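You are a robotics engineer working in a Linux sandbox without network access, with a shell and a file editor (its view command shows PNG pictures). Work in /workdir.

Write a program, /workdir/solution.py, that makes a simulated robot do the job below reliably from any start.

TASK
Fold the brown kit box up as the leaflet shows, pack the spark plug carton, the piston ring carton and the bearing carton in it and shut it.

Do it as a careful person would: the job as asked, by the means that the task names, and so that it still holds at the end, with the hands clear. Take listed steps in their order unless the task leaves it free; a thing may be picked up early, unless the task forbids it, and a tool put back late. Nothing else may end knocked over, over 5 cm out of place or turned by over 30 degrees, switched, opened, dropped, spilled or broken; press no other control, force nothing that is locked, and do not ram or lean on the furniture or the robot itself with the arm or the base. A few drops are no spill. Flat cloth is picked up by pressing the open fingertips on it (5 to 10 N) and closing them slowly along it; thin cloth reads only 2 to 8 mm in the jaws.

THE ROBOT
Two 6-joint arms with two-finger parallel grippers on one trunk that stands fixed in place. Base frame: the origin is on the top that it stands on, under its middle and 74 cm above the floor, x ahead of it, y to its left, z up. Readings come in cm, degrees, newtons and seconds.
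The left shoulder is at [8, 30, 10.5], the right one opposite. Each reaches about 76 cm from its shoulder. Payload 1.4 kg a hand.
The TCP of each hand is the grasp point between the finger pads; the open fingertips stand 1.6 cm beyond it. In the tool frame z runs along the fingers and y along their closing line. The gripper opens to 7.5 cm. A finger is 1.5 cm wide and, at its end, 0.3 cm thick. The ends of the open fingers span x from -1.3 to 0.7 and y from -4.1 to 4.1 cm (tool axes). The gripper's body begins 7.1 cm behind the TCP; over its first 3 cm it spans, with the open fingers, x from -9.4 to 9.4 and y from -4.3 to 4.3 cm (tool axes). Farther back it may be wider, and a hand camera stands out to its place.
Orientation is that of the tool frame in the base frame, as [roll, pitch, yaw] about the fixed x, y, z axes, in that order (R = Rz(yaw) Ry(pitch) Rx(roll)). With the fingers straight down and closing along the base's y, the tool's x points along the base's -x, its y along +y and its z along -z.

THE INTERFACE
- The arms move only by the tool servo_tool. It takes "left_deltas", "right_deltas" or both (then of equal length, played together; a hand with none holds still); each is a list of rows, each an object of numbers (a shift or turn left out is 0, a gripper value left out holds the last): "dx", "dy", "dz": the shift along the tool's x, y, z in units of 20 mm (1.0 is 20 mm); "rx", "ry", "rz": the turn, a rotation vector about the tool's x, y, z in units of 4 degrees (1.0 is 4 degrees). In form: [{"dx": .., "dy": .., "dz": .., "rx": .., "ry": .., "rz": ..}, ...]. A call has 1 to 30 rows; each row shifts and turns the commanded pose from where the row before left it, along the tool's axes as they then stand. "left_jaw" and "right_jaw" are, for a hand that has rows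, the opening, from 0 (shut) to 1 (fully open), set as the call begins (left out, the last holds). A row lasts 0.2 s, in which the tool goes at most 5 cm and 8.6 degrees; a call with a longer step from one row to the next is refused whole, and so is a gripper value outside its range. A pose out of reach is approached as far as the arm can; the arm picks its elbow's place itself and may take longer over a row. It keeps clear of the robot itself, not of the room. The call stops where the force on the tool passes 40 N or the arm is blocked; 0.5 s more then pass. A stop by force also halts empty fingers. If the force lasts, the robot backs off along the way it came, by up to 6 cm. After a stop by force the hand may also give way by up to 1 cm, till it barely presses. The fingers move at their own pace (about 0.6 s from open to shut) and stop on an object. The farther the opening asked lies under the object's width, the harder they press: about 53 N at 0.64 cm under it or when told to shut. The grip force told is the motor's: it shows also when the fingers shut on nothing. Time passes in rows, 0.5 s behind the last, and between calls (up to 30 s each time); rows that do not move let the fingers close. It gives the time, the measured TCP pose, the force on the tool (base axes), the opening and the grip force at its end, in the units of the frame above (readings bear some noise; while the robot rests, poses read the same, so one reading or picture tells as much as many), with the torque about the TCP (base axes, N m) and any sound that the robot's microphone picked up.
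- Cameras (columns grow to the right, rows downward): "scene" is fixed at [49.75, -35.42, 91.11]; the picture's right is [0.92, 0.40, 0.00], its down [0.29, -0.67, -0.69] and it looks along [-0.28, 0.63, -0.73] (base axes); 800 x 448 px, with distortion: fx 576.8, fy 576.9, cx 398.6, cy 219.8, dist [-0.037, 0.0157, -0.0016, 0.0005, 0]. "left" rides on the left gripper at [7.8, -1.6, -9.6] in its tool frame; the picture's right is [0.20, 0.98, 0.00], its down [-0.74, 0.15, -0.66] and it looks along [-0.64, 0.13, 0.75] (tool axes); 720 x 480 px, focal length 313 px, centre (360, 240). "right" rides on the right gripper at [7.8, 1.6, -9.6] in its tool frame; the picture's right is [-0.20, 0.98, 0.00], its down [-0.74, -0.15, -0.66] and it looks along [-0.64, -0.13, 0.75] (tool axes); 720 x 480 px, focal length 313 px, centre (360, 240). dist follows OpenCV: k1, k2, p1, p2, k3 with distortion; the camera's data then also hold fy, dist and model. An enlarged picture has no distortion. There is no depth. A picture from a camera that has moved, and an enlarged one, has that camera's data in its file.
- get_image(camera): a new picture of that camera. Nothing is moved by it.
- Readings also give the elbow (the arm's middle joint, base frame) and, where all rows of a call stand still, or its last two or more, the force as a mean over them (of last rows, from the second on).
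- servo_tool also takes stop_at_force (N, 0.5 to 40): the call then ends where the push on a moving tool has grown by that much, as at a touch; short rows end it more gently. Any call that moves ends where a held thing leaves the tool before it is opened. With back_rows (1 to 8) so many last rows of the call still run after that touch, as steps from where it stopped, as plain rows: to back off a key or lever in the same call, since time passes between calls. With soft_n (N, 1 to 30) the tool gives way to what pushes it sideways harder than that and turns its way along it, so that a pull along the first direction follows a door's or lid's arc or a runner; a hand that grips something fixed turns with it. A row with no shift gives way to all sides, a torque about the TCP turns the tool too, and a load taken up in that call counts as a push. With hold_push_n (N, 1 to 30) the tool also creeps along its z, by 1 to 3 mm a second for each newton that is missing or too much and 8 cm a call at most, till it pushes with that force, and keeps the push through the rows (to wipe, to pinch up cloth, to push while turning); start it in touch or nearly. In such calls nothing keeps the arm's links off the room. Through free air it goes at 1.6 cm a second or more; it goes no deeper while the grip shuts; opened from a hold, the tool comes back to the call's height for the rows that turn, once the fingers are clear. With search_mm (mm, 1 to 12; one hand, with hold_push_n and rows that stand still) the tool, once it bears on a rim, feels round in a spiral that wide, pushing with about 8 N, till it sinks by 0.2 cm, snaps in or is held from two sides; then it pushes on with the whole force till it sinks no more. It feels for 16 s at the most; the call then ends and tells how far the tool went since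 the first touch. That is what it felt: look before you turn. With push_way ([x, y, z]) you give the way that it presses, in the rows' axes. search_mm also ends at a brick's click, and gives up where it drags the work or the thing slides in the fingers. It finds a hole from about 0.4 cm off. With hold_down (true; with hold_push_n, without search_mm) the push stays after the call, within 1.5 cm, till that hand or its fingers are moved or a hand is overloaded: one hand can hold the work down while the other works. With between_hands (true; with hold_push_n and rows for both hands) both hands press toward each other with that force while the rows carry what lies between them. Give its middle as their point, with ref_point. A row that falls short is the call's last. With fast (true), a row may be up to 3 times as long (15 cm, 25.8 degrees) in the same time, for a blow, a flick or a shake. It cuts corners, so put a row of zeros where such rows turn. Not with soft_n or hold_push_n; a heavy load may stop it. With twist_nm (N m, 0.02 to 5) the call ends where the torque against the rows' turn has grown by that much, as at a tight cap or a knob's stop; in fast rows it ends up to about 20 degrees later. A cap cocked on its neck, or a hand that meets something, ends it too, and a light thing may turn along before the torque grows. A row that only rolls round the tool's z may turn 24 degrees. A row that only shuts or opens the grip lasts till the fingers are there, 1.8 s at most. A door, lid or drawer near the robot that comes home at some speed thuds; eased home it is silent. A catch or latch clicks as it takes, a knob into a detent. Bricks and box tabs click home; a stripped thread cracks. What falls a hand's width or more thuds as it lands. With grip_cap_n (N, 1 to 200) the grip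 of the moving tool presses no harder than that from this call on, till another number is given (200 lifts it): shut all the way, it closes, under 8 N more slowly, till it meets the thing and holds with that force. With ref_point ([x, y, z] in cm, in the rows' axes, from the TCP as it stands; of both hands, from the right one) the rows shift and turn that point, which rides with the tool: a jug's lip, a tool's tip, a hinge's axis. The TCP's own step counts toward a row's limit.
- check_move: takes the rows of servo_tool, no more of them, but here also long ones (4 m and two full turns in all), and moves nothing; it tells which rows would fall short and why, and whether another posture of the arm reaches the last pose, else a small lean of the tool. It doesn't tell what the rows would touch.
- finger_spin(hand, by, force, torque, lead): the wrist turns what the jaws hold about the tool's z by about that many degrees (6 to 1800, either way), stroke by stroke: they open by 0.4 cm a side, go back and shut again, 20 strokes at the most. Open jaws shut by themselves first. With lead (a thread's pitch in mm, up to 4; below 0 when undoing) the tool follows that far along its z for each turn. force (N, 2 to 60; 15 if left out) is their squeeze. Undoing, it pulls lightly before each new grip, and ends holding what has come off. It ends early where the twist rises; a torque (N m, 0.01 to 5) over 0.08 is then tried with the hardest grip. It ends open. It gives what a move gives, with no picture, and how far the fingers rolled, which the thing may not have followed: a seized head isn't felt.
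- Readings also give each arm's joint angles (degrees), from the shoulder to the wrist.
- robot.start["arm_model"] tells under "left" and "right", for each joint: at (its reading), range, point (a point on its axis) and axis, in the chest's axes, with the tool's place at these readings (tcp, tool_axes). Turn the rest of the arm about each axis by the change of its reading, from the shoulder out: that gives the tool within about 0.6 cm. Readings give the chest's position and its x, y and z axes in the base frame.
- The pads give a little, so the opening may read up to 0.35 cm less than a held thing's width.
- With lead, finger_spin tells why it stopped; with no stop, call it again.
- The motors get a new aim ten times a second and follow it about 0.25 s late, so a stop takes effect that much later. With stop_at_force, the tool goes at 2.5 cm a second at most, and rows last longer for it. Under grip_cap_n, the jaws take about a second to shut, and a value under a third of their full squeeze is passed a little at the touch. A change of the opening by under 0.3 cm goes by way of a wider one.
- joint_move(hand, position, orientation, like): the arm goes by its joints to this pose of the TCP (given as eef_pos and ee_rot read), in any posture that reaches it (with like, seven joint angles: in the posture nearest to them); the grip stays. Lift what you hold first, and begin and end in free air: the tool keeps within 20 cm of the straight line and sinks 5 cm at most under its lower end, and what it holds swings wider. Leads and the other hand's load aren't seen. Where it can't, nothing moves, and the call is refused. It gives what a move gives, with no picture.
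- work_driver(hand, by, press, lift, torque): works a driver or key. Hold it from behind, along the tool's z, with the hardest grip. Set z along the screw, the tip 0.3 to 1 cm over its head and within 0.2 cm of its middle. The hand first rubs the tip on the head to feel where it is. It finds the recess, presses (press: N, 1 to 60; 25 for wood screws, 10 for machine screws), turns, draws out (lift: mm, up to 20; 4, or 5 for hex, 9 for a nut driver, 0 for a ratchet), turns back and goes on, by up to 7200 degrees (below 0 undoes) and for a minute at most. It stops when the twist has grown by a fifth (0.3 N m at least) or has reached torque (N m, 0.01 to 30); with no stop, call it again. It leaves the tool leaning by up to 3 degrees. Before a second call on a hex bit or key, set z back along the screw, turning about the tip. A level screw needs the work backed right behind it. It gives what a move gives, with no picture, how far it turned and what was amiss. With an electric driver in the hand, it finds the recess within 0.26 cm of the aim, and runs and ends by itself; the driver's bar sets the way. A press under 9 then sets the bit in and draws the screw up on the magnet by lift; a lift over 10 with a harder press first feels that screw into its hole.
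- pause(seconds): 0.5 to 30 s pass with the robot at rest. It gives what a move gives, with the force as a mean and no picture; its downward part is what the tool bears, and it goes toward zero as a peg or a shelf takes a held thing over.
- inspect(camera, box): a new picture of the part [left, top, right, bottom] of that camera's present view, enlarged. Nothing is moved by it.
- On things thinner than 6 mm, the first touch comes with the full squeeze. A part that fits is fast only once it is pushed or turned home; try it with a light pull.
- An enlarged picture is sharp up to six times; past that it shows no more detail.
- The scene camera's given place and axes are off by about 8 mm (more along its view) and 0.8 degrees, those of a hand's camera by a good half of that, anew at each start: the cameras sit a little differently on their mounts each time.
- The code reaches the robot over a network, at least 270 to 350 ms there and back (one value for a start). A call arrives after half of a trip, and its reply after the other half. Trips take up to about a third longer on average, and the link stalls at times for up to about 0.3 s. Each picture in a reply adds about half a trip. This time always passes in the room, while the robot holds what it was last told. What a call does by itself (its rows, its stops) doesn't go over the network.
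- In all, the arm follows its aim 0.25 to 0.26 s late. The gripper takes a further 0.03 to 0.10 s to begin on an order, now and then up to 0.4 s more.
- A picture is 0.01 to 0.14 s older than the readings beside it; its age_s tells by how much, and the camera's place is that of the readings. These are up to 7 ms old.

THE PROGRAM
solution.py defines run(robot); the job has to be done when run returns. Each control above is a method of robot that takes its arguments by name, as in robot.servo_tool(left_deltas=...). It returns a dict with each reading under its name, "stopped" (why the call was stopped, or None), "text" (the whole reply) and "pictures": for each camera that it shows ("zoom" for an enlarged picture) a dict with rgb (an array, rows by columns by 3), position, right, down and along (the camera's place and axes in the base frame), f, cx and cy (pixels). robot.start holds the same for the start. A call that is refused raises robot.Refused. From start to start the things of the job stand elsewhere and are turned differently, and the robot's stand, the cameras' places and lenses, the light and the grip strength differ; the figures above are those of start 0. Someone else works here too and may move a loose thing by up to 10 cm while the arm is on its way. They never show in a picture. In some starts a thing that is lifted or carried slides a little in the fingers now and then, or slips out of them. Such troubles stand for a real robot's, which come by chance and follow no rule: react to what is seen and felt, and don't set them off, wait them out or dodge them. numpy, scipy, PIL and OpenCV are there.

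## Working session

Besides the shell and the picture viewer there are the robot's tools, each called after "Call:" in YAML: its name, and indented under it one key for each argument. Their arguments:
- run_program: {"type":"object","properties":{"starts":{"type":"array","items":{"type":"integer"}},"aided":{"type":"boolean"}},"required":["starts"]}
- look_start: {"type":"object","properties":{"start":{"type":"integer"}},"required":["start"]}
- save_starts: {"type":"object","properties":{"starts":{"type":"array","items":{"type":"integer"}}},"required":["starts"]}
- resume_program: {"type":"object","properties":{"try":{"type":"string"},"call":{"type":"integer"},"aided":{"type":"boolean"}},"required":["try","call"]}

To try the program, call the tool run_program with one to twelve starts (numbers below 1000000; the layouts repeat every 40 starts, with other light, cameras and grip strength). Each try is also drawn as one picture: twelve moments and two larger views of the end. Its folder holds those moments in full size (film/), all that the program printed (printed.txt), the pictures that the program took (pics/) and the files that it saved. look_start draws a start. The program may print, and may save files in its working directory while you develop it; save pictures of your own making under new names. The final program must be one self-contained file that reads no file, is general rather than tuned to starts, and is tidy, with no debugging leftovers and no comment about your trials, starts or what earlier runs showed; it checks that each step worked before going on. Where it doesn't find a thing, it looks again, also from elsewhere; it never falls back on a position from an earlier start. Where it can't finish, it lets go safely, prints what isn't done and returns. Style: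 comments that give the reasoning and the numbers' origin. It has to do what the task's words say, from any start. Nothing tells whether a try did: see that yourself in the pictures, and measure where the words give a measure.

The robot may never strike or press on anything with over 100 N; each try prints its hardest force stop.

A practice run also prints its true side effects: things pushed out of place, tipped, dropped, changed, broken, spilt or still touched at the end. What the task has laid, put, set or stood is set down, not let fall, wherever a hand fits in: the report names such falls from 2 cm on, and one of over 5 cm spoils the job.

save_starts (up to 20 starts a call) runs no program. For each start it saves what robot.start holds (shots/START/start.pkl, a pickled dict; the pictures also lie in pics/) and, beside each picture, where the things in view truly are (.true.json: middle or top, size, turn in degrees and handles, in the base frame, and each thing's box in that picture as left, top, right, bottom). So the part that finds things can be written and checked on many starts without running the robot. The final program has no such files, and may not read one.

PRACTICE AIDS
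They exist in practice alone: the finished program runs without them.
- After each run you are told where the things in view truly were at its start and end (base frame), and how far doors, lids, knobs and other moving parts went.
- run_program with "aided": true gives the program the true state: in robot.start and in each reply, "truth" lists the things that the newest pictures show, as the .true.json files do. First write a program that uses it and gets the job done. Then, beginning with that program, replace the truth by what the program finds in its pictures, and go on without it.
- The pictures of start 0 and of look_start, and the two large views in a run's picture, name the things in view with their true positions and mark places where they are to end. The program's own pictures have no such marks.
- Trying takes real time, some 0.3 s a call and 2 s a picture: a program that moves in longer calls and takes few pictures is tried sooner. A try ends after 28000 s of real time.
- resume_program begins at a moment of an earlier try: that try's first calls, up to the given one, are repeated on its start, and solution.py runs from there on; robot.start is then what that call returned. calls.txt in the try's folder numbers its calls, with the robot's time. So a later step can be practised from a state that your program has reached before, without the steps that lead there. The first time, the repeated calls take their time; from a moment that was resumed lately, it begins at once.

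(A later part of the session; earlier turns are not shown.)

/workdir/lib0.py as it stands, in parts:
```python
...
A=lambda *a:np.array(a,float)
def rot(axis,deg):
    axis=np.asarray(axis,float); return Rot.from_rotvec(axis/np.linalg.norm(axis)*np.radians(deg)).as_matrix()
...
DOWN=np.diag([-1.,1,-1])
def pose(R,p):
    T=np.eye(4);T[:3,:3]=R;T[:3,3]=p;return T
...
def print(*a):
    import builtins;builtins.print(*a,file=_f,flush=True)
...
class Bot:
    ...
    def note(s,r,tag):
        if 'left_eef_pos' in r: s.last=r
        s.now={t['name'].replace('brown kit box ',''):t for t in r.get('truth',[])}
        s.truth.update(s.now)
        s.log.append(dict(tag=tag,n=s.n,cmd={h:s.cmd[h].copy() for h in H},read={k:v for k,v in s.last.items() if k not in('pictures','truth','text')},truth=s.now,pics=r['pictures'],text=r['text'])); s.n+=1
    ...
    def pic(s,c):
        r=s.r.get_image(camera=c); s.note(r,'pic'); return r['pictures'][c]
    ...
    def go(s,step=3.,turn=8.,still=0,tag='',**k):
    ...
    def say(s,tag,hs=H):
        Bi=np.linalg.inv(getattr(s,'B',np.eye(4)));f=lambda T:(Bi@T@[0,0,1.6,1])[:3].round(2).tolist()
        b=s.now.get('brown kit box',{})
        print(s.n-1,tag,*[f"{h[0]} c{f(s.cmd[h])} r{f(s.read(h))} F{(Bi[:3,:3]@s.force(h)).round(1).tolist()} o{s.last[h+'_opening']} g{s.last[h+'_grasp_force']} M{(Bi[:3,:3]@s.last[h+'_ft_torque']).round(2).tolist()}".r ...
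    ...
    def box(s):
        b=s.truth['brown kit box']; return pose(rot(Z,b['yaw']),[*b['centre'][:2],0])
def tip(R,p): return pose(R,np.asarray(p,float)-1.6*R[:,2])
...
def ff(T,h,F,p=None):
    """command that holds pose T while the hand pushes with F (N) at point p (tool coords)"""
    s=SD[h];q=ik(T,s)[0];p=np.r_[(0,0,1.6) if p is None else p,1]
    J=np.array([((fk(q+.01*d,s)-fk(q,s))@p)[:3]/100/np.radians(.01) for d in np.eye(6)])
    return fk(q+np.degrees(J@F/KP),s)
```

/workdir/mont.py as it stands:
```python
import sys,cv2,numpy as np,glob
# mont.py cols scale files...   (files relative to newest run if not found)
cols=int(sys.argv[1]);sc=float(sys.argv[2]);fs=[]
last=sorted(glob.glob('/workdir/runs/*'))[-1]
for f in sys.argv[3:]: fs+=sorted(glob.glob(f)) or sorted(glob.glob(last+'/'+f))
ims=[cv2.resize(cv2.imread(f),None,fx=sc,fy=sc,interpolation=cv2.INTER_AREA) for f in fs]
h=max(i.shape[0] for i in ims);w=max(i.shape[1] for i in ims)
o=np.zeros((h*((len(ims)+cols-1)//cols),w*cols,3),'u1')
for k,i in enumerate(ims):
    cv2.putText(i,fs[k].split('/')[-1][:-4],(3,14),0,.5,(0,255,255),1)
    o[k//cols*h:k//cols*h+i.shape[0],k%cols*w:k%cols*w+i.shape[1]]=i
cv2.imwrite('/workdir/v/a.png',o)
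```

Call:
run_program:
  starts: [15]
  aided: true

```text
start 15: the program ran to its end; ended at 32 s after 26 calls; force stops 0; side effects: none; picture: runs/016_start15/film.png
truly, at the start (base frame, cm): brown kit box middle [27.0, -10.2, 0.2], turned 138.0 degrees; spark plug carton middle [29.8, 34.4, 1.5], turned 13.0 degrees; brown kit box inside top [26.8, -10.3, 0.3], turned 138.0 degrees; piston ring carton middle [31.6, 26.9, 1.3], turned 13.0 degrees; bearing carton middle [33.6, 18.7, 1.4], turned 13.0 degrees; spares tray middle [31.7, 26.5, 0.5], turned 13.0 degrees; brown kit box left back ear middle [29.3, -25.2, 0.2], turned to 0.0 degrees (shut 90.0, open 0.0); brown kit box left side middle [35.7, -18.2, 0.2], turned to -0.0 degrees (shut 90.0, open 0.0); brown kit box left lid wing middle [22.1, -31.4, 0.2], turned to 0.0 degrees (shut 90.0, open 0.0); brown kit box left front ear middle [42.1, -11.1, 0.2], turned to -0.0 degrees (shut 90.0, open 0.0); brown kit box back wall middle [20.5, -17.3, 0.2], turned to -0.0 degrees (shut 90.0, open 0.0); brown kit box lid middle [14.4, -24.0, 0.2], turned to 0.0 degrees (shut 90.0, open 0.0); brown kit box front wall middle [33.4, -3.1, 0.2], turned to -0.0 degrees (shut 90.0, open 0.0); brown kit box inner wall middle [37.4, 1.3, 0.2], turned to 0.0 degrees (shut 90.0, open 0.0); brown kit box right front ear middle [24.6, 4.7, 0.2], turned to -0.0 degrees (shut 90.0, open 0.0); brown kit box wall top middle [35.4, -0.9, 0.2], turned to -0.0 degrees (shut 90.0, open 0.0)
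truly, at the end (base frame, cm): brown kit box middle [21.2, -6.8, 0.2], turned 142.0 degrees; spark plug carton middle [29.8, 34.4, 1.5], turned 13.0 degrees; brown kit box inside top [21.1, -6.9, 0.3], turned 142.0 degrees; piston ring carton middle [31.6, 26.9, 1.3], turned 13.0 degrees; bearing carton middle [33.6, 18.7, 1.4], turned 13.0 degrees; brown kit box right side middle [11.8, 0.5, 0.2], turned to -0.0 degrees (shut 90.0, open 0.0); brown kit box left side middle [30.5, -14.1, 0.2], turned to -0.0 degrees (shut 90.0, open 0.0); brown kit box right front ear middle [17.7, 7.9, 0.2], turned to 0.0 degrees (shut 90.0, open 0.0); brown kit box front wall middle [27.0, 0.8, 0.2], turned to -0.0 degrees (shut 90.0, open 0.0); brown kit box left front ear middle [36.3, -6.5, 0.2], turned to 0.0 degrees (shut 90.0, open 0.0); brown kit box wall top middle [28.9, 3.1, 0.2], turned to 0.0 degrees (shut 90.0, open 0.0); brown kit box left back ear middle [24.6, -21.6, 0.2], turned to 0.1 degrees (shut 90.0, open 0.0); brown kit box right back ear middle [6.0, -7.1, 0.2], turned to 0.0 degrees (shut 90.0, open 0.0); brown kit box back wall middle [15.3, -14.4, 0.2], turned to -0.0 degrees (shut 90.0, open 0.0); brown kit box inner wall middle [30.7, 5.4, 0.2], turned to 0.0 degrees (shut 90.0, open 0.0); brown kit box right lid wing middle [1.1, -15.2, 0.2], turned to 0.0 degrees (shut 90.0, open 0.0)
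truly, parts that move: brown kit box left back ear turns from 90 (shut) to 0 (open) degrees: 0 at the start, 0 to 0.1 on the way, 0.1 at the end; brown kit box left side turns from 90 (shut) to 0 (open) degrees: -0 at the start, -0 to -0 on the way, -0 at the end; brown kit box left lid wing turns from 90 (shut) to 0 (open) degrees: 0 at the start, 0 to 0 on the way, 0 at the end; brown kit box left front ear turns from 90 (shut) to 0 (open) degrees: -0 at the start, -0 to -0 on the way, 0 at the end; brown kit box back wall turns from 90 (shut) to 0 (open) degrees: -0 at the start, -0 to -0 on the way, -0 at the end; brown kit box lid turns from 90 (shut) to 0 (open) degrees: 0 at the start, 0 to 0 on the way, 0 at the end; brown kit box front wall turns from 90 (shut) to 0 (open) degrees: -0 at the start, -0 to -0 on the way, -0 at the end; brown kit box inner wall turns from 90 (shut) to 0 (open) degrees: 0 at the start, 0 to 0 on the way, 0 at the end
```

```bash
cd /workdir && ./pr; ls runs/016*/pics
```

```text
(array([ 79.46,  15.14, 112.22,  43.06,  97.27, -53.15]), np.float64(17.90394821873437))
(array([ 18.88,  28.75,  92.78,  64.37,  79.53, -29.66]), np.float64(11.790264265950789))
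1 to l c[12.33,-0.0,5.78] r[12.65,-0.24,5.79] F[1.9,-2.1,-1.1] o7.51 g0.1 M[0.01,-0.01,0.05] r c[-12.33,-0.0,5.78] r[-12.58,-0.04,6.13] F[-0.9,-2.3,-0.1] o7.51 g0.0 M[0.02,0.04,-0.03] | [27.0, -10.2, 0.2] 138.0 0 {}
5 down l c[12.8,-0.04,-0.01] r[12.65,0.01,0.46] F[0.2,0.0,0.8] o7.51 g0.1 M[-0.01,-0.03,-0.03] r c[-12.21,-0.06,0.01] r[-12.48,-0.2,0.7] F[-0.6,-0.7,5.4] o7.49 g0.1 M[0.02,0.18,-0.02] | [27.0, -10.2, 0.2] 138.0 0 {}
{'left': np.float64(-0.27416786105525004), 'right': np.float64(-0.06221976097402515)}
6 in l c[8.93,0.5,0.82] r[9.73,0.42,0.83] F[2.2,-1.1,1.1] o7.51 g0.2 M[-0.0,-0.08,0.04] r c[-9.0,0.39,0.55] r[-11.35,-0.17,0.74] F[-4.4,-1.5,3.6] o7.51 g0.1 M[0.01,0.23,0.06] | [27.3, -10.6, 0.2] 137.0 0 {}
10 push l c[1.92,1.9,4.86] r[2.43,1.98,4.56] F[1.7,-1.2,-0.1] o7.51 g0.0 M[0.04,0.01,0.0] r c[-3.18,1.93,2.12] r[-3.69,1.49,2.29] F[-0.4,-0.2,0.9] o7.51 g0.0 M[-0.02,0.01,0.03] | [21.2, -6.8, 0.2] 142.0 0 {}
14 a10 l c[1.7,1.83,6.18] r[2.08,1.9,5.3] F[-0.6,2.6,-1.1] o7.51 g0.0 M[0.04,0.01,-0.03] r c[-3.1,1.92,3.35] r[-3.29,2.07,2.79] F[0.0,0.6,-0.4] o7.51 g0.0 M[0.01,0.03,0.02] | [21.2, -6.8, 0.2] 142.0 0 {}
15 a20 l c[1.89,1.79,6.21] r[2.14,1.82,5.64] F[-0.7,1.8,-2.0] o7.51 g0.0 M[0.02,0.04,0.06] r c[-3.0,1.78,3.78] r[-3.23,1.97,3.26] F[0.2,0.4,-0.5] o7.51 g0.1 M[-0.01,0.04,0.03] | [21.2, -6.8, 0.2] 142.0 0 {}
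16 a30 l c[2.63,1.62,5.82] r[2.83,1.67,5.67] F[2.6,-2.0,-0.4] o7.51 g0.1 M[0.02,0.06,0.04] r c[-3.43,1.47,4.0] r[-3.33,1.76,3.58] F[-0.1,0.3,0.4] o7.51 g0.0 M[-0.02,-0.02,0.01] | [21.2, -6.8, 0.2] 142.0 0 {}
17 a40 l c[3.33,1.42,5.45] r[3.49,1.52,5.72] F[0.8,1.0,0.0] o7.51 g0.1 M[0.03,0.06,0.05] r c[-3.84,1.16,4.21] r[-3.68,1.48,3.83] F[0.4,0.1,-0.6] o7.51 g0.1 M[0.01,-0.01,0.01] | [21.2, -6.8, 0.2] 142.0 0 {}
18 a50 l c[3.95,1.2,5.12] r[4.11,1.29,5.31] F[2.7,-2.0,-0.7] o7.51 g0.1 M[0.04,0.04,0.06] r c[-4.2,0.85,4.41] r[-4.09,1.14,3.98] F[-0.8,0.5,-0.1] o7.51 g0.1 M[0.01,-0.03,0.02] | [21.2, -6.8, 0.2] 142.0 0 {}
19 a60 l c[4.44,0.96,4.86] r[4.5,1.05,5.11] F[-0.2,-0.3,0.7] o7.51 g0.1 M[-0.01,0.02,0.01] r c[-4.45,0.57,4.6] r[-4.36,0.81,4.2] F[-1.6,-1.5,-0.7] o7.51 g0.0 M[-0.02,-0.03,0.01] | [21.2, -6.8, 0.2] 142.0 0 {}
20 a70 l c[4.78,0.73,4.66] r[4.89,0.78,4.85] F[1.4,-1.3,-1.3] o7.51 g0.0 M[0.01,0.01,0.04] r c[-4.57,0.32,4.76] r[-4.56,0.37,4.47] F[-3.1,-2.0,-0.2] o7.51 g0.1 M[0.01,-0.03,0.03] | [21.2, -6.8, 0.2] 142.0 0 {}
24 off l c[12.33,0.0,7.51] r[12.08,0.03,7.31] F[0.7,-0.6,0.2] o7.51 g0.0 M[-0.02,0.04,0.0] r c[-12.33,0.0,7.72] r[-12.06,-0.12,7.73] F[2.5,3.6,-1.3] o7.51 g0.1 M[-0.02,0.01,-0.03] | [21.2, -6.8, 0.2] 142.0 0 {}
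26 pause l c[12.33,0.0,7.51] r[12.11,0.03,7.31] F[-0.8,0.4,0.1] o7.51 g0.1 M[0.04,0.03,-0.03] | [21.2, -6.8, 0.2] 142.0 0 {}
000_left.json
000_left.png
000_right.json
000_right.png
000_scene.json
000_scene.png
002_left.json
002_left.png
003_right.json
003_right.png
004_scene.json
004_scene.png
007_left.json
007_left.png
009_right.json
009_right.png
010_scene.json
010_scene.png
012_left.json
012_left.png
013_right.json
013_right.png
014_scene.json
014_scene.png
023_left.json
023_left.png
024_right.json
024_right.png
025_scene.json
025_scene.png
027_scene.json
027_scene.png
```

```bash
cd /workdir && python3 - <<'E'
import json,glob,numpy as np
from collections import defaultdict
D=defaultdict(list)
for n in range(40):
    T={}
    for f in glob.glob(f'shots/{n}/pics/*.true.json'):
        for t in json.load(open(f))['things']: T[t['name']]=t
    b=T['brown kit box'];a=np.radians(b['yaw']);R=np.array([[np.cos(a),np.sin(a)],[-np.sin(a),np.cos(a)]])
    for k,t in T.items():
        for key in('handles','centre','pivot'):
            if key in t and 'moves' in t: D[k,key].append(R@(np.ravel(t[key])[:2]-b['centre'][:2]))
for k in sorted(D): print(k[0][14:],k[1],np.mean(D[k],0).round(2),end='; ')
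E
cat > e2.py <<'E'
def exp(b):
    B=b.B=b.box(); R=B[:3,:3]
    W=lambda *p:(b.B@[*p,1])[:3]
    h='right'
    def inner(t,x,z,w=7.5,D=0,share=0,y=0):
        Rl=rot(R[:,1],t)@rot(Z,48)@DOWN
        k=np.sign(Rl[:,1]@R[:,0])
        p=A(0,-k*w/2,1.6)
        return ff(pose(Rl,W(x,y,z)-Rl@p),h,-D*Z,A(0,-k*w*(.5-share),1.6))
    b.go(right=inner(3,7.6,4),tag='to'); b.pic('scene');b.pic(h)
    b.go(right=inner(3,7.6,.3),step=1,still=2,tag='down')
    b.go(right=inner(3,7.6,0,D=10,share=.4),step=1,still=2,tag='down')
    b.go(right=inner(3,7.6,0,D=25,share=.3),step=1,still=2,tag='down');b.pic(h)
    b.go(right=inner(3,7.6,0,7,D=25,share=.3),right_jaw=0,grip_cap_n=9,step=1,still=4,tag='grip');b.pic(h)
    for t in (0,-7,-14,-21,-28,-35,-42,-49):
        b.go(right=inner(t,7.6,0,b.last[h+'_opening'],D=20),turn=4,still=0,tag='turn%d'%t)
        if t in(-14,-35):b.pic(h)
    b.pic(h);b.pic('scene')
    b.go(right=inner(-49,7.6,0,b.last[h+'_opening'],D=5),right_jaw=1,still=3,tag='open')
    b.go(right=inner(-49,5.6,4),still=3,tag='back')
    b.pic(h);b.pic('scene')
    b.note(b.r.pause(seconds=5),'p');b.say('pause',[h])
E
cat kin.py lib0.py e2.py > solution.py; python3 dry.py 15
```

```text
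back wall centre [0.01 9.58]; back wall pivot [0.01 6.91]; front wall centre [ 0.   -9.58]; front wall pivot [-0.  -6.9]; inner wall centre [ -0.   -15.49]; inner wall handles [-1.000e-02 -1.731e+01]; inner wall pivot [-1.000e-02 -1.288e+01]; left back ear centre [-11.8    9.51]; left back ear handles [-10.76  11.78]; left back ear pivot [-11.88   6.59]; left front ear centre [-11.81  -9.51]; left front ear handles [-10.75 -11.76]; left front ear pivot [-11.87  -6.56]; left lid wing centre [-10.67  18.95]; left lid wing handles [-12.39  20.22]; left lid wing pivot [-8.68 18.64]; left side centre [-1.182e+01  1.000e-02]; left side pivot [-9.16  0.01]; lid centre [ 0.02 18.64]; lid pivot [1.000e-02 1.222e+01]; lid flap centre [-0.   27.24]; lid flap handles [ 0.   28.73]; lid flap pivot [-0.   25.02]; right back ear centre [11.79  9.5 ]; right back ear handles [11.35 11.78]; right back ear pivot [11.85  6.57]; right front ear centre [11.79 -9.5 ]; right front ear handles [ 11.37 -11.76]; right front ear pivot [11.86 -6.57]; right lid wing centre [10.66 18.95]; right lid wing handles [12.4  20.21]; right lid wing pivot [ 8.69 18.64]; right side centre [1.181e+01 1.000e-02]; right side pivot [9.15 0.01]; wall top centre [-1.000e-02 -1.256e+01]; wall top pivot [-1.000e-02 -1.221e+01]; dry ok 26
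```

Call:
run_program:
  starts: [15]
  aided: true

```text
start 15: the program ran to its end; ended at 36 s after 26 calls; force stops 0; side effects: none; picture: runs/017_start15/film.png
truly, at the start (base frame, cm): brown kit box middle [27.0, -10.2, 0.2], turned 138.0 degrees; spark plug carton middle [29.8, 34.4, 1.5], turned 13.0 degrees; brown kit box inside top [26.8, -10.3, 0.3], turned 138.0 degrees; piston ring carton middle [31.6, 26.9, 1.3], turned 13.0 degrees; bearing carton middle [33.6, 18.7, 1.4], turned 13.0 degrees; spares tray middle [31.7, 26.5, 0.5], turned 13.0 degrees; brown kit box left back ear middle [29.3, -25.2, 0.2], turned to 0.0 degrees (shut 90.0, open 0.0); brown kit box left side middle [35.7, -18.2, 0.2], turned to -0.0 degrees (shut 90.0, open 0.0); brown kit box left lid wing middle [22.1, -31.4, 0.2], turned to 0.0 degrees (shut 90.0, open 0.0); brown kit box left front ear middle [42.1, -11.1, 0.2], turned to -0.0 degrees (shut 90.0, open 0.0); brown kit box back wall middle [20.5, -17.3, 0.2], turned to -0.0 degrees (shut 90.0, open 0.0); brown kit box lid middle [14.4, -24.0, 0.2], turned to 0.0 degrees (shut 90.0, open 0.0); brown kit box front wall middle [33.4, -3.1, 0.2], turned to -0.0 degrees (shut 90.0, open 0.0); brown kit box inner wall middle [37.4, 1.3, 0.2], turned to 0.0 degrees (shut 90.0, open 0.0); brown kit box right front ear middle [24.6, 4.7, 0.2], turned to -0.0 degrees (shut 90.0, open 0.0); brown kit box wall top middle [35.4, -0.9, 0.2], turned to -0.0 degrees (shut 90.0, open 0.0)
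truly, at the end (base frame, cm): brown kit box middle [27.0, -10.5, 0.2], turned 138.0 degrees; spark plug carton middle [29.8, 34.4, 1.5], turned 13.0 degrees; brown kit box inside top [26.9, -10.6, 0.3], turned 138.0 degrees; piston ring carton middle [31.6, 26.9, 1.3], turned 13.0 degrees; bearing carton middle [33.6, 18.7, 1.4], turned 13.0 degrees; brown kit box right side middle [18.2, -2.6, 0.2], turned to 1.2 degrees (shut 90.0, open 0.0); brown kit box right front ear middle [24.6, 4.5, 0.2], turned to -0.0 degrees (shut 90.0, open 0.0); brown kit box right back ear middle [11.9, -9.6, 0.2], turned to 0.1 degrees (shut 90.0, open 0.0); brown kit box front wall middle [33.4, -3.4, 0.2], turned to 0.1 degrees (shut 90.0, open 0.0); spares tray middle [31.7, 26.5, 0.5], turned 13.0 degrees; brown kit box back wall middle [20.6, -17.6, 0.2], turned to 0.0 degrees (shut 90.0, open 0.0); brown kit box wall top middle [35.4, -1.2, 0.2], turned to -0.0 degrees (shut 90.0, open 0.0); brown kit box inner wall middle [37.4, 1.0, 0.2], turned to -0.0 degrees (shut 90.0, open 0.0); brown kit box left side middle [35.8, -18.4, 0.2], turned to -0.0 degrees (shut 90.0, open 0.0); brown kit box right lid wing middle [6.4, -17.4, 0.2], turned to 0.0 degrees (shut 90.0, open 0.0); brown kit box lid middle [14.5, -24.3, 0.2], turned to -0.0 degrees (shut 90.0, open 0.0)
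truly, parts that move: brown kit box left back ear turns from 90 (shut) to 0 (open) degrees: 0 at the start, 0 to 0 on the way, 0 at the end; brown kit box left side turns from 90 (shut) to 0 (open) degrees: -0 at the start, -0 to -0 on the way, -0 at the end; brown kit box left lid wing turns from 90 (shut) to 0 (open) degrees: 0 at the start, 0 to 0 on the way, 0 at the end; brown kit box left front ear turns from 90 (shut) to 0 (open) degrees: -0 at the start, -0 to -0 on the way, -0 at the end; brown kit box back wall turns from 90 (shut) to 0 (open) degrees: -0 at the start, -0 to 0.1 on the way, 0 at the end; brown kit box lid turns from 90 (shut) to 0 (open) degrees: 0 at the start, -0.1 to 0 on the way, -0 at the end; brown kit box front wall turns from 90 (shut) to 0 (open) degrees: -0 at the start, -0 to 0.1 on the way, 0.1 at the end; brown kit box inner wall turns from 90 (shut) to 0 (open) degrees: 0 at the start, 0 to 0 on the way, -0 at the end
```

```bash
cd /workdir && ./pr; python3 mont.py 3 .6 'pics/0[0-9][1-9]_right.png' 'pics/0[1-9]0_right.png'
```

```text
1 to r c[11.34,-0.0,3.8] r[11.21,0.19,3.86] F[-1.5,1.9,-0.4] o7.51 g0.1 M[0.01,-0.04,0.02] | [27.0, -10.2, 0.2] 138.0 0 {}
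4 down r c[11.34,-0.0,0.1] r[11.43,-0.23,0.55] F[-0.1,0.1,0.7] o7.51 g0.0 M[0.01,-0.01,-0.03] | [27.0, -10.2, 0.2] 138.0 0 {}
5 down r c[11.42,0.02,-1.83] r[11.52,-0.26,0.33] F[-1.1,-0.7,12.1] o7.49 g0.1 M[0.12,-0.36,-0.02] | [27.0, -10.2, 0.2] 138.0 0 {}
6 down r c[11.85,0.14,-4.23] r[11.61,-0.23,0.17] F[-2.4,-0.7,26.3] o7.45 g0.1 M[0.12,-0.23,0.07] | [27.0, -10.2, 0.2] 138.0 0 {}
8 grip r c[11.56,0.15,-4.21] r[11.58,-0.18,0.14] F[0.6,-1.1,26.6] o7.29 g7.0 M[0.19,0.44,0.0] | [26.9, -10.2, 0.2] 138.0 0 {}
10 turn0 r c[12.13,0.05,-3.12] r[11.25,-0.26,0.27] F[0.3,-0.2,21.4] o6.62 g9.2 M[0.03,0.78,0.03] | [26.9, -10.1, 0.2] 138.0 0 {}
11 turn-7 r c[10.86,0.32,-2.71] r[10.46,-0.21,0.54] F[-0.6,0.8,20.6] o4.86 g0.1 M[0.11,0.52,-0.05] | [26.8, -10.1, 0.2] 138.0 0 {'right side': 1.3}
12 turn-14 r c[8.95,0.43,-2.7] r[9.37,-0.21,0.57] F[-2.3,-1.2,19.1] o2.63 g0.1 M[0.05,0.27,0.03] | [26.8, -10.0, 0.2] 138.0 0 {'right side': 1.3}
14 turn-21 r c[6.86,0.31,-3.16] r[8.07,-0.26,0.25] F[-0.9,-1.2,18.3] o0.0 g22.1 M[0.08,-0.02,-0.03] | [26.6, -9.8, 0.2] 138.0 0 {'right side': 1.2}
15 turn-28 r c[4.69,-0.01,-4.15] r[7.89,-0.25,0.17] F[2.1,0.2,18.8] o0.0 g21.3 M[0.01,-0.03,-0.03] | [26.6, -9.8, 0.2] 138.0 0 {'right side': 1.2}
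16 turn-35 r c[4.2,-0.29,-4.73] r[7.88,-0.26,0.15] F[2.8,2.8,19.5] o0.0 g21.3 M[0.02,-0.1,-0.01] | [26.6, -9.8, 0.2] 138.0 0 {'right side': 1.2}
18 turn-42 r c[3.81,-0.56,-5.42] r[7.86,-0.24,0.1] F[3.8,0.9,19.2] o0.0 g21.2 M[0.03,-0.12,-0.03] | [26.6, -9.8, 0.2] 138.0 0 {'right side': 1.2}
19 turn-49 r c[3.57,-0.75,-6.18] r[7.86,-0.22,0.07] F[4.1,0.5,20.0] o0.0 g21.5 M[0.04,-0.18,0.0] | [26.6, -9.8, 0.2] 138.0 0 {'right side': 1.2}
22 open r c[6.67,-0.14,-1.64] r[9.83,-0.41,3.41] F[2.2,-2.0,13.1] o7.38 g0.0 M[-0.07,-0.07,0.02] | [26.6, -9.8, 0.2] 138.0 0 {'right side': 1.2}
23 back r c[8.06,0.0,6.83] r[8.24,0.0,6.67] F[0.2,0.6,-0.6] o7.51 g0.1 M[0.01,-0.0,0.01] | [27.0, -10.5, 0.2] 138.0 0 {'right side': 1.2}
26 pause r c[8.06,0.0,6.83] r[8.23,-0.02,6.69] F[0.1,0.4,-0.7] o7.51 g0.0 M[-0.04,-0.02,-0.02] | [27.0, -10.5, 0.2] 138.0 0 {'right side': 1.2}
```

View /workdir/v/a.png

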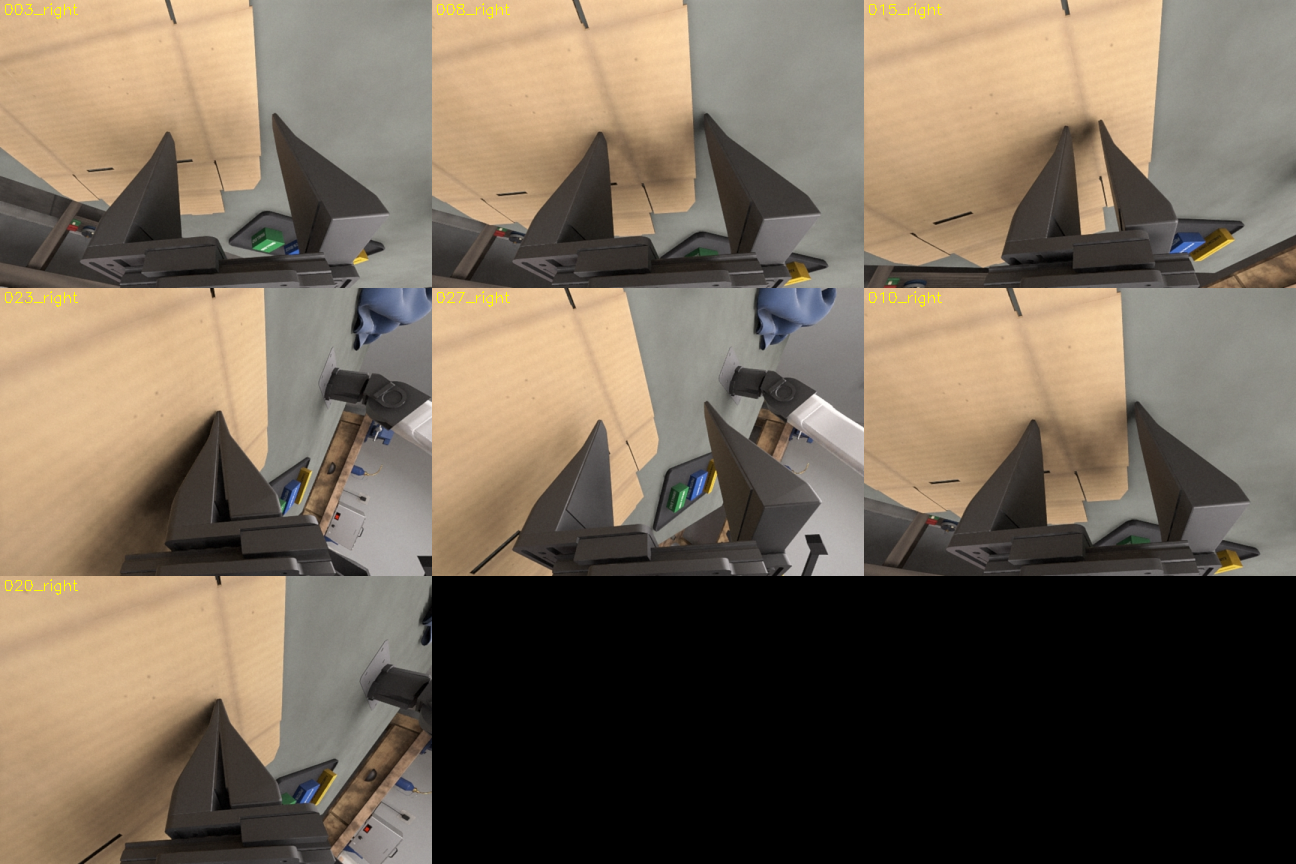

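```bash
cd /workdir && cat > e2.py <<'E'
def exp(b):
  h='right'
  for G,share in((14,.3),(19,.35),(24,.35)):
    B=b.B=b.box(); R=B[:3,:3]
    W=lambda *p:(b.B@[*p,1])[:3]
    def inner(t,x,z,w=7.5,D=0,share=0,y=0):
        Rl=rot(R[:,1],t)@rot(Z,48)@DOWN
        k=np.sign(Rl[:,1]@R[:,0])
        p=A(0,-k*w/2,1.6)
        return ff(pose(Rl,W(x,y,z)-Rl@p),h,-D*Z,A(0,-k*w*(.5-share),1.6))
    b.go(right=inner(3,7.6,4),right_jaw=1); b.pic('scene');b.pic(h)
    b.go(right=inner(3,7.6,.3),step=1,still=2)
    b.go(right=inner(3,7.6,0.2,D=28,share=share),step=1,still=2,tag='down')
    b.go(right=inner(3,7.6,0.2,6.7,D=28,share=share),right_jaw=0,grip_cap_n=G,step=1,still=6,tag='grip');b.pic(h)
    for t in (0,-3,-7,-14,-21,-28,-35,-42,-49):
        b.go(right=inner(t,7.6,0.2,b.last[h+'_opening'],D=28),turn=4,still=0,tag='turn%d'%t)
        if t in(-14,-35):b.pic(h)
        if b.last[h+'_opening']<4: break
    b.pic(h);b.pic('scene')
    b.go(right=inner(t,7.6,0,7.5,D=5),right_jaw=1,still=3,tag='open')
    b.go(right=inner(t,7.6,4),still=3,tag='back')
    b.pic(h);b.pic('scene')
    b.note(b.r.pause(seconds=5),'p');b.say('pause',[h])
    if t==-49:break
E
cat kin.py lib0.py e2.py > solution.py; python3 dry.py 15
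```

```text
dry ok 25
```

Call:
run_program:
  starts: [15]
  aided: true

```text
start 15: the program ran to its end; ended at 72 s after 49 calls; force stops 0; side effects: none; picture: runs/018_start15/film.png
truly, at the start (base frame, cm): brown kit box middle [27.0, -10.2, 0.2], turned 138.0 degrees; spark plug carton middle [29.8, 34.4, 1.5], turned 13.0 degrees; brown kit box inside top [26.8, -10.3, 0.3], turned 138.0 degrees; piston ring carton middle [31.6, 26.9, 1.3], turned 13.0 degrees; bearing carton middle [33.6, 18.7, 1.4], turned 13.0 degrees; spares tray middle [31.7, 26.5, 0.5], turned 13.0 degrees; brown kit box left back ear middle [29.3, -25.2, 0.2], turned to 0.0 degrees (shut 90.0, open 0.0); brown kit box left side middle [35.7, -18.2, 0.2], turned to -0.0 degrees (shut 90.0, open 0.0); brown kit box left lid wing middle [22.1, -31.4, 0.2], turned to 0.0 degrees (shut 90.0, open 0.0); brown kit box left front ear middle [42.1, -11.1, 0.2], turned to -0.0 degrees (shut 90.0, open 0.0); brown kit box back wall middle [20.5, -17.3, 0.2], turned to -0.0 degrees (shut 90.0, open 0.0); brown kit box lid middle [14.4, -24.0, 0.2], turned to 0.0 degrees (shut 90.0, open 0.0); brown kit box front wall middle [33.4, -3.1, 0.2], turned to -0.0 degrees (shut 90.0, open 0.0); brown kit box inner wall middle [37.4, 1.3, 0.2], turned to 0.0 degrees (shut 90.0, open 0.0); brown kit box right front ear middle [24.6, 4.7, 0.2], turned to -0.0 degrees (shut 90.0, open 0.0); brown kit box wall top middle [35.4, -0.9, 0.2], turned to -0.0 degrees (shut 90.0, open 0.0)
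truly, at the end (base frame, cm): brown kit box middle [27.2, -10.9, 0.2], turned 137.0 degrees; spark plug carton middle [29.8, 34.4, 1.5], turned 13.0 degrees; brown kit box inside top [27.1, -11.0, 0.3], turned 137.0 degrees; piston ring carton middle [31.6, 26.9, 1.3], turned 13.0 degrees; bearing carton middle [33.6, 18.7, 1.4], turned 13.0 degrees; brown kit box right side middle [18.9, -3.2, 1.7], turned to 35.7 degrees (shut 90.0, open 0.0); brown kit box right front ear middle [25.4, 3.8, 1.7], turned to 0.0 degrees (shut 90.0, open 0.0); brown kit box right back ear middle [12.5, -10.2, 1.7], turned to 0.1 degrees (shut 90.0, open 0.0); spares tray middle [31.7, 26.5, 0.5], turned 13.0 degrees; brown kit box front wall middle [33.7, -3.8, 0.2], turned to 0.1 degrees (shut 90.0, open 0.0); brown kit box back wall middle [20.7, -17.9, 0.2], turned to -0.0 degrees (shut 90.0, open 0.0); brown kit box wall top middle [35.8, -1.6, 0.2], turned to -0.0 degrees (shut 90.0, open 0.0); brown kit box inner wall middle [37.8, 0.5, 0.2], turned to -0.0 degrees (shut 90.0, open 0.0); brown kit box right lid wing middle [6.5, -17.5, 0.2], turned to 0.1 degrees (shut 90.0, open 0.0); brown kit box lid middle [14.6, -24.5, 0.2], turned to 0.0 degrees (shut 90.0, open 0.0); brown kit box left side middle [35.9, -18.9, 0.2], turned to 0.1 degrees (shut 90.0, open 0.0)
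truly, parts that move: brown kit box left back ear turns from 90 (shut) to 0 (open) degrees: 0 at the start, 0 to 0 on the way, 0 at the end; brown kit box left side turns from 90 (shut) to 0 (open) degrees: -0 at the start, -0 to 0.1 on the way, 0.1 at the end; brown kit box left lid wing turns from 90 (shut) to 0 (open) degrees: 0 at the start, 0 to 0 on the way, 0 at the end; brown kit box left front ear turns from 90 (shut) to 0 (open) degrees: -0 at the start, -0 to 0.2 on the way, 0.2 at the end; brown kit box back wall turns from 90 (shut) to 0 (open) degrees: -0 at the start, -0 to 0.1 on the way, -0 at the end; brown kit box lid turns from 90 (shut) to 0 (open) degrees: 0 at the start, -0.1 to 0 on the way, 0 at the end; brown kit box front wall turns from 90 (shut) to 0 (open) degrees: -0 at the start, -0 to 0.8 on the way, 0.1 at the end; brown kit box inner wall turns from 90 (shut) to 0 (open) degrees: 0 at the start, 0 to 0 on the way, -0 at the end
```

```bash
cd /workdir && ./pr; python3 mont.py 3 .6 'pics/*_right.png'
```

```text
5 down r c[11.9,0.17,-4.52] r[11.66,-0.17,0.14] F[-2.6,0.8,27.5] o7.45 g0.1 M[0.13,-0.17,0.06] | [27.0, -10.2, 0.2] 138.0 0 {}
6 grip r c[11.44,0.19,-4.48] r[11.42,-0.21,0.15] F[0.2,-0.1,27.6] o6.61 g14.2 M[0.1,0.43,0.01] | [26.7, -10.0, 0.2] 138.0 0 {}
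8 turn0 r c[11.96,0.18,-4.16] r[11.42,-0.11,0.19] F[2.1,-1.0,27.9] o6.59 g13.1 M[0.05,1.08,0.0] | [26.7, -10.0, 0.2] 138.0 0 {'right side': 2.7}
9 turn-3 r c[11.46,0.34,-3.96] r[11.37,-0.03,0.34] F[2.1,-0.9,27.9] o6.59 g12.5 M[0.11,1.07,0.05] | [26.7, -10.0, 0.2] 138.0 0 {'right side': 6.7}
10 turn-7 r c[10.82,0.52,-3.76] r[11.28,-0.03,0.54] F[1.9,0.8,29.6] o6.55 g11.2 M[0.05,1.14,-0.07] | [26.7, -10.0, 0.2] 138.0 0 {'right side': 11.6}
11 turn-14 r c[9.7,0.67,-3.55] r[11.09,-0.12,0.97] F[2.2,0.6,27.4] o6.46 g14.4 M[0.09,0.96,-0.02] | [26.7, -10.0, 0.2] 138.0 0 {'right side': 20.6}
13 turn-21 r c[8.59,0.63,-3.54] r[10.86,-0.08,1.26] F[2.0,0.6,26.2] o6.37 g9.2 M[-0.01,0.84,-0.08] | [26.7, -10.0, 0.2] 138.0 0 {'right side': 29.3}
14 turn-28 r c[7.53,0.42,-3.73] r[10.63,-0.19,1.63] F[2.6,0.1,26.6] o6.23 g9.4 M[0.02,0.69,-0.04] | [26.7, -10.0, 0.2] 138.0 0 {'right side': 38.0}
15 turn-35 r c[6.48,0.06,-4.14] r[10.59,-0.23,1.78] F[2.4,1.2,24.1] o5.4 g7.3 M[0.02,0.45,-0.09] | [26.9, -10.2, 0.2] 138.0 0 {'right side': 41.8}
17 turn-42 r c[5.12,-0.4,-5.0] r[9.53,-0.25,0.81] F[3.0,0.8,21.6] o1.94 g0.0 M[0.07,0.01,-0.05] | [27.1, -10.4, 0.2] 138.0 0 {'right side': 14.5, 'front wall': 0.8}
20 open r c[9.7,-0.07,1.2] r[11.43,-0.25,3.15] F[2.2,-0.7,5.4] o7.42 g0.0 M[-0.05,-0.08,0.03] | [27.1, -10.4, 0.2] 138.0 0 {'right side': 13.8, 'front wall': 0.7}
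21 back r c[10.39,0.0,6.51] r[10.66,0.08,6.29] F[-0.2,-0.9,-0.7] o7.49 g0.0 M[0.02,-0.04,0.0] | [27.3, -10.8, 0.2] 137.0 0 {'right side': 13.9}
24 pause r c[10.39,0.0,6.51] r[10.64,0.07,6.31] F[-0.1,-0.7,-0.6] o7.49 g0.2 M[-0.02,-0.03,0.02] | [27.3, -10.8, 0.2] 137.0 0 {'right side': 13.9}
29 down r c[11.74,0.27,-4.48] r[11.58,-0.05,0.13] F[-2.1,-0.2,28.2] o7.45 g0.0 M[0.16,-0.13,0.03] | [27.3, -10.8, 0.2] 137.0 0 {'right side': 13.9}
30 grip r c[11.3,0.28,-4.43] r[11.45,-0.06,0.11] F[0.6,-0.2,27.8] o6.43 g15.1 M[0.14,0.33,0.02] | [27.0, -10.5, 0.2] 137.0 0 {'right side': 14.0}
32 turn0 r c[11.87,0.27,-4.11] r[11.42,-0.16,0.28] F[1.0,0.9,26.8] o6.37 g16.3 M[-0.01,0.93,-0.05] | [27.0, -10.5, 0.2] 137.0 0 {'right side': 17.7}
33 turn-3 r c[11.34,0.44,-3.92] r[11.32,0.01,0.36] F[1.6,-0.4,27.7] o6.35 g15.1 M[0.07,0.9,0.01] | [27.0, -10.5, 0.2] 137.0 0 {'right side': 21.3}
34 turn-7 r c[10.68,0.61,-3.71] r[11.23,-0.04,0.6] F[1.0,-0.7,27.2] o6.28 g15.8 M[0.02,0.84,0.03] | [27.0, -10.5, 0.2] 137.0 0 {'right side': 26.6}
35 turn-14 r c[9.55,0.76,-3.52] r[11.34,-0.15,0.98] F[1.7,0.7,27.6] o5.62 g11.4 M[0.02,0.69,-0.06] | [27.0, -10.5, 0.2] 137.0 0 {'right side': 35.3}
37 turn-21 r c[8.08,0.68,-3.65] r[11.53,-0.11,1.2] F[3.2,-1.2,25.7] o4.88 g15.4 M[0.1,0.61,0.18] | [27.0, -10.5, 0.2] 137.0 0 {'right side': 41.3}
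38 turn-28 r c[6.63,0.4,-4.08] r[11.29,-0.13,1.45] F[5.6,0.6,24.8] o4.82 g16.3 M[0.01,0.37,-0.05] | [27.0, -10.5, 0.2] 137.0 0 {'right side': 49.2}
39 turn-35 r c[5.67,0.02,-4.54] r[11.07,-0.16,1.67] F[5.6,0.9,24.6] o4.79 g14.7 M[-0.03,0.28,0.0] | [27.0, -10.5, 0.2] 137.0 0 {'right side': 56.2}
41 turn-42 r c[4.81,-0.41,-5.17] r[10.81,-0.11,1.84] F[5.6,-0.7,24.8] o4.75 g15.9 M[-0.04,0.15,-0.03] | [27.0, -10.5, 0.2] 137.0 0 {'right side': 62.9}
42 turn-49 r c[4.08,-0.81,-5.96] r[10.51,-0.13,1.99] F[6.4,0.5,22.9] o4.68 g16.4 M[-0.01,-0.02,-0.05] | [27.0, -10.5, 0.2] 137.0 0 {'right side': 70.4}
45 open r c[9.31,-0.04,1.34] r[11.06,-0.06,3.43] F[1.9,-1.0,4.4] o7.42 g0.1 M[-0.04,-0.08,-0.01] | [27.2, -10.7, 0.2] 137.0 0 {'right side': 35.7}
46 back r c[10.06,0.07,6.83] r[10.26,0.2,6.66] F[-0.0,0.1,-0.9] o7.49 g0.1 M[-0.0,-0.03,-0.01] | [27.2, -10.9, 0.2] 137.0 0 {'right side': 35.7}
49 pause r c[10.06,0.07,6.83] r[10.25,0.18,6.68] F[0.2,0.1,-0.6] o7.49 g0.1 M[-0.04,-0.05,-0.01] | [27.2, -10.9, 0.2] 137.0 0 {'right side': 35.7}
```

```bash
cd /workdir
cat > e2.py <<'E'
def exp(b):
    b.pic('scene');b.pic('right')
    B=b.B=b.box(); R=B[:3,:3]
    W=lambda *p:(b.B@[*p,1])[:3]
    h='right'
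    Rr=rot(Z,48)@DOWN
    b.go(right=[tip(Rr,W(12,0,9)),tip(Rr,W(16,0,9)),tip(Rr,W(16,0,1.5))],right_jaw=0,grip_cap_n=200)
    Rl=rot(Z,-56)@rot(Y,-18)@DOWN
    b.go(left=[tip(Rl,W(-6,-4,8)),tip(Rl,W(-6,-4,1))],left_jaw=0)
    b.go(left=ff(tip(Rl,W(-6,-4,0)),'left',-20*Z),step=1,still=2,tag='pin')
    def at(a,r=3.8):
        # fingertip for panel angle a
        c,s=np.cos(np.radians(a)),np.sin(np.radians(a))
        if a<=107: return tip(Rr,W(9.15+5.3*c+.9,0,5.3*s-1.4))
        return tip(Rr,W(9.15+r*c+.15*s+.3,0,.15+r*s-.15*c))
    now=lambda:b.truth['right side']['now']
    b.pic('scene');b.pic('left')
    for top in(90,110,130,150,175,200):
        a0=now()
        b.go(right=[at(a) for a in np.linspace(a0-10,top,10)],step=1,still=2,tag='push%d'%top)
        if top==110:
            b.note(b.r.pause(seconds=1),'p')
        if top>=150:b.pic('left')
        b.go(right=[at(a) for a in np.linspace(top,min(top-65,100),6)],step=1.5,still=2,tag='rel')
        if top==110:
            b.go(right=[at(a) for a in np.linspace(top-65,top,6)],step=1,still=2,tag='again')
            b.note(b.r.pause(seconds=20),'p');b.say('held',[h])
            b.go(right=[at(a) for a in np.linspace(top,top-65,6)],step=1.5,still=2,tag='rel')
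    b.pic('left')
    b.note(b.r.pause(seconds=20),'p');b.say('rest',[h])
    b.go(right=[tip(Rr,W(10,0,8)),tip(Rr,W(4.5,0,8)),tip(Rr,W(4.5,0,3.3))])
    for x in(8.5,9.5,10.5,11.5):
        b.go(right=tip(Rr,W(x,0,3.5)),step=1,still=2,tag='rev')
        b.go(right=tip(Rr,W(5.5,0,3.5)),step=1,still=2,tag='rel')
    b.pic('left');b.pic('scene')
E
cat kin.py lib0.py e2.py > solution.py; python3 dry.py 15 | head
```

```text
Traceback (most recent call last):
  File "/workdir/dry.py", line 29, in <module>
    runpy.run_path('/workdir/solution.py')['run'](m);print('dry ok',m.n)
    ~~~~~~~~~~~~~~~~~~~~~~~~~~~~~~~~~~~~~~~~~~~~~^^^
  File "/workdir/solution.py", line 107, in run
    try: exp(b)
         ~~~^^^
  File "/workdir/solution.py", line 142, in exp
    a0=now()
  File "/workdir/solution.py", line 139, in <lambda>
    now=lambda:b.truth['right side']['now']
               ~~~~~~~^^^^^^^^^^^^^^
KeyError: 'right side'
```

Call:
resume_program:
  try: "018_start15"
  call: 49
  aided: true

```text
start 15: the program ran to its end; ended at 157 s after 39 calls; force stops 0; side effects: kit box right side is still touched; picture: runs/019_start15/film.png
truly, at the start (base frame, cm): brown kit box middle [27.0, -10.2, 0.2], turned 138.0 degrees; spark plug carton middle [29.8, 34.4, 1.5], turned 13.0 degrees; brown kit box inside top [26.8, -10.3, 0.3], turned 138.0 degrees; piston ring carton middle [31.6, 26.9, 1.3], turned 13.0 degrees; bearing carton middle [33.6, 18.7, 1.4], turned 13.0 degrees; spares tray middle [31.7, 26.5, 0.5], turned 13.0 degrees; brown kit box left back ear middle [29.3, -25.2, 0.2], turned to 0.0 degrees (shut 90.0, open 0.0); brown kit box left side middle [35.7, -18.2, 0.2], turned to -0.0 degrees (shut 90.0, open 0.0);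 brown kit box left lid wing middle [22.1, -31.4, 0.2], turned to 0.0 degrees (shut 90.0, open 0.0); brown kit box left front ear middle [42.1, -11.1, 0.2], turned to -0.0 degrees (shut 90.0, open 0.0); brown kit box back wall middle [20.5, -17.3, 0.2], turned to -0.0 degrees (shut 90.0, open 0.0); brown kit box lid middle [14.4, -24.0, 0.2], turned to 0.0 degrees (shut 90.0, open 0.0); brown kit box front wall middle [33.4, -3.1, 0.2], turned to -0.0 degrees (shut 90.0, open 0.0); brown kit box inner wall middle [37.4, 1.3, 0.2], turned to 0.0 degrees (shut 90.0, open 0.0); brown kit box right front ear middle [24.6, 4.7, 0.2], turned to -0.0 degrees (shut 90.0, open 0.0); brown kit box wall top middle [35.4, -0.9, 0.2], turned to -0.0 degrees (shut 90.0, open 0.0)
truly, at the end (base frame, cm): brown kit box middle [28.6, -12.5, 0.2], turned 135.0 degrees; spark plug carton middle [29.8, 34.4, 1.5], turned 13.0 degrees; brown kit box inside top [28.5, -12.6, 0.3], turned 135.0 degrees; piston ring carton middle [31.6, 26.9, 1.3], turned 13.0 degrees; bearing carton middle [33.6, 18.7, 1.4], turned 13.0 degrees; brown kit box right side middle [20.6, -4.5, 1.6], turned to 32.8 degrees (shut 90.0, open 0.0); brown kit box right back ear middle [13.9, -11.2, 1.6], turned to 0.0 degrees (shut 90.0, open 0.0); brown kit box right front ear middle [27.3, 2.3, 1.6], turned to 0.0 degrees (shut 90.0, open 0.0); brown kit box front wall middle [35.4, -5.7, 0.2], turned to 0.0 degrees (shut 90.0, open 0.0); brown kit box wall top middle [37.5, -3.6, 0.2], turned to -0.0 degrees (shut 90.0, open 0.0); brown kit box inner wall middle [39.6, -1.5, 0.2], turned to -0.0 degrees (shut 90.0, open 0.0); brown kit box left front ear middle [43.7, -14.1, 0.2], turned to 0.2 degrees (shut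 90.0, open 0.0); brown kit box left side middle [37.0, -20.8, 0.2], turned to 0.1 degrees (shut 90.0, open 0.0); brown kit box back wall middle [21.9, -19.3, 0.2], turned to -0.0 degrees (shut 90.0, open 0.0); brown kit box left back ear middle [30.3, -27.6, 0.2], turned to 0.2 degrees (shut 90.0, open 0.0); brown kit box lid middle [15.5, -25.7, 0.2], turned to 0.0 degrees (shut 90.0, open 0.0)
truly, parts that move: brown kit box left back ear turns from 90 (shut) to 0 (open) degrees: 0 at the start, 0 to 0.2 on the way, 0.2 at the end; brown kit box left side turns from 90 (shut) to 0 (open) degrees: -0 at the start, -0 to 0.1 on the way, 0.1 at the end; brown kit box left lid wing turns from 90 (shut) to 0 (open) degrees: 0 at the start, 0 to 0 on the way, 0 at the end; brown kit box left front ear turns from 90 (shut) to 0 (open) degrees: -0 at the start, -0 to 0.2 on the way, 0.2 at the end; brown kit box back wall turns from 90 (shut) to 0 (open) degrees: -0 at the start, -0 to 0.1 on the way, -0 at the end; brown kit box lid turns from 90 (shut) to 0 (open) degrees: 0 at the start, -0.1 to 0 on the way, 0 at the end; brown kit box front wall turns from 90 (shut) to 0 (open) degrees: -0 at the start, -0 to 0.8 on the way, 0 at the end; brown kit box inner wall turns from 90 (shut) to 0 (open) degrees: 0 at the start, 0 to 0 on the way, -0 at the end
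```

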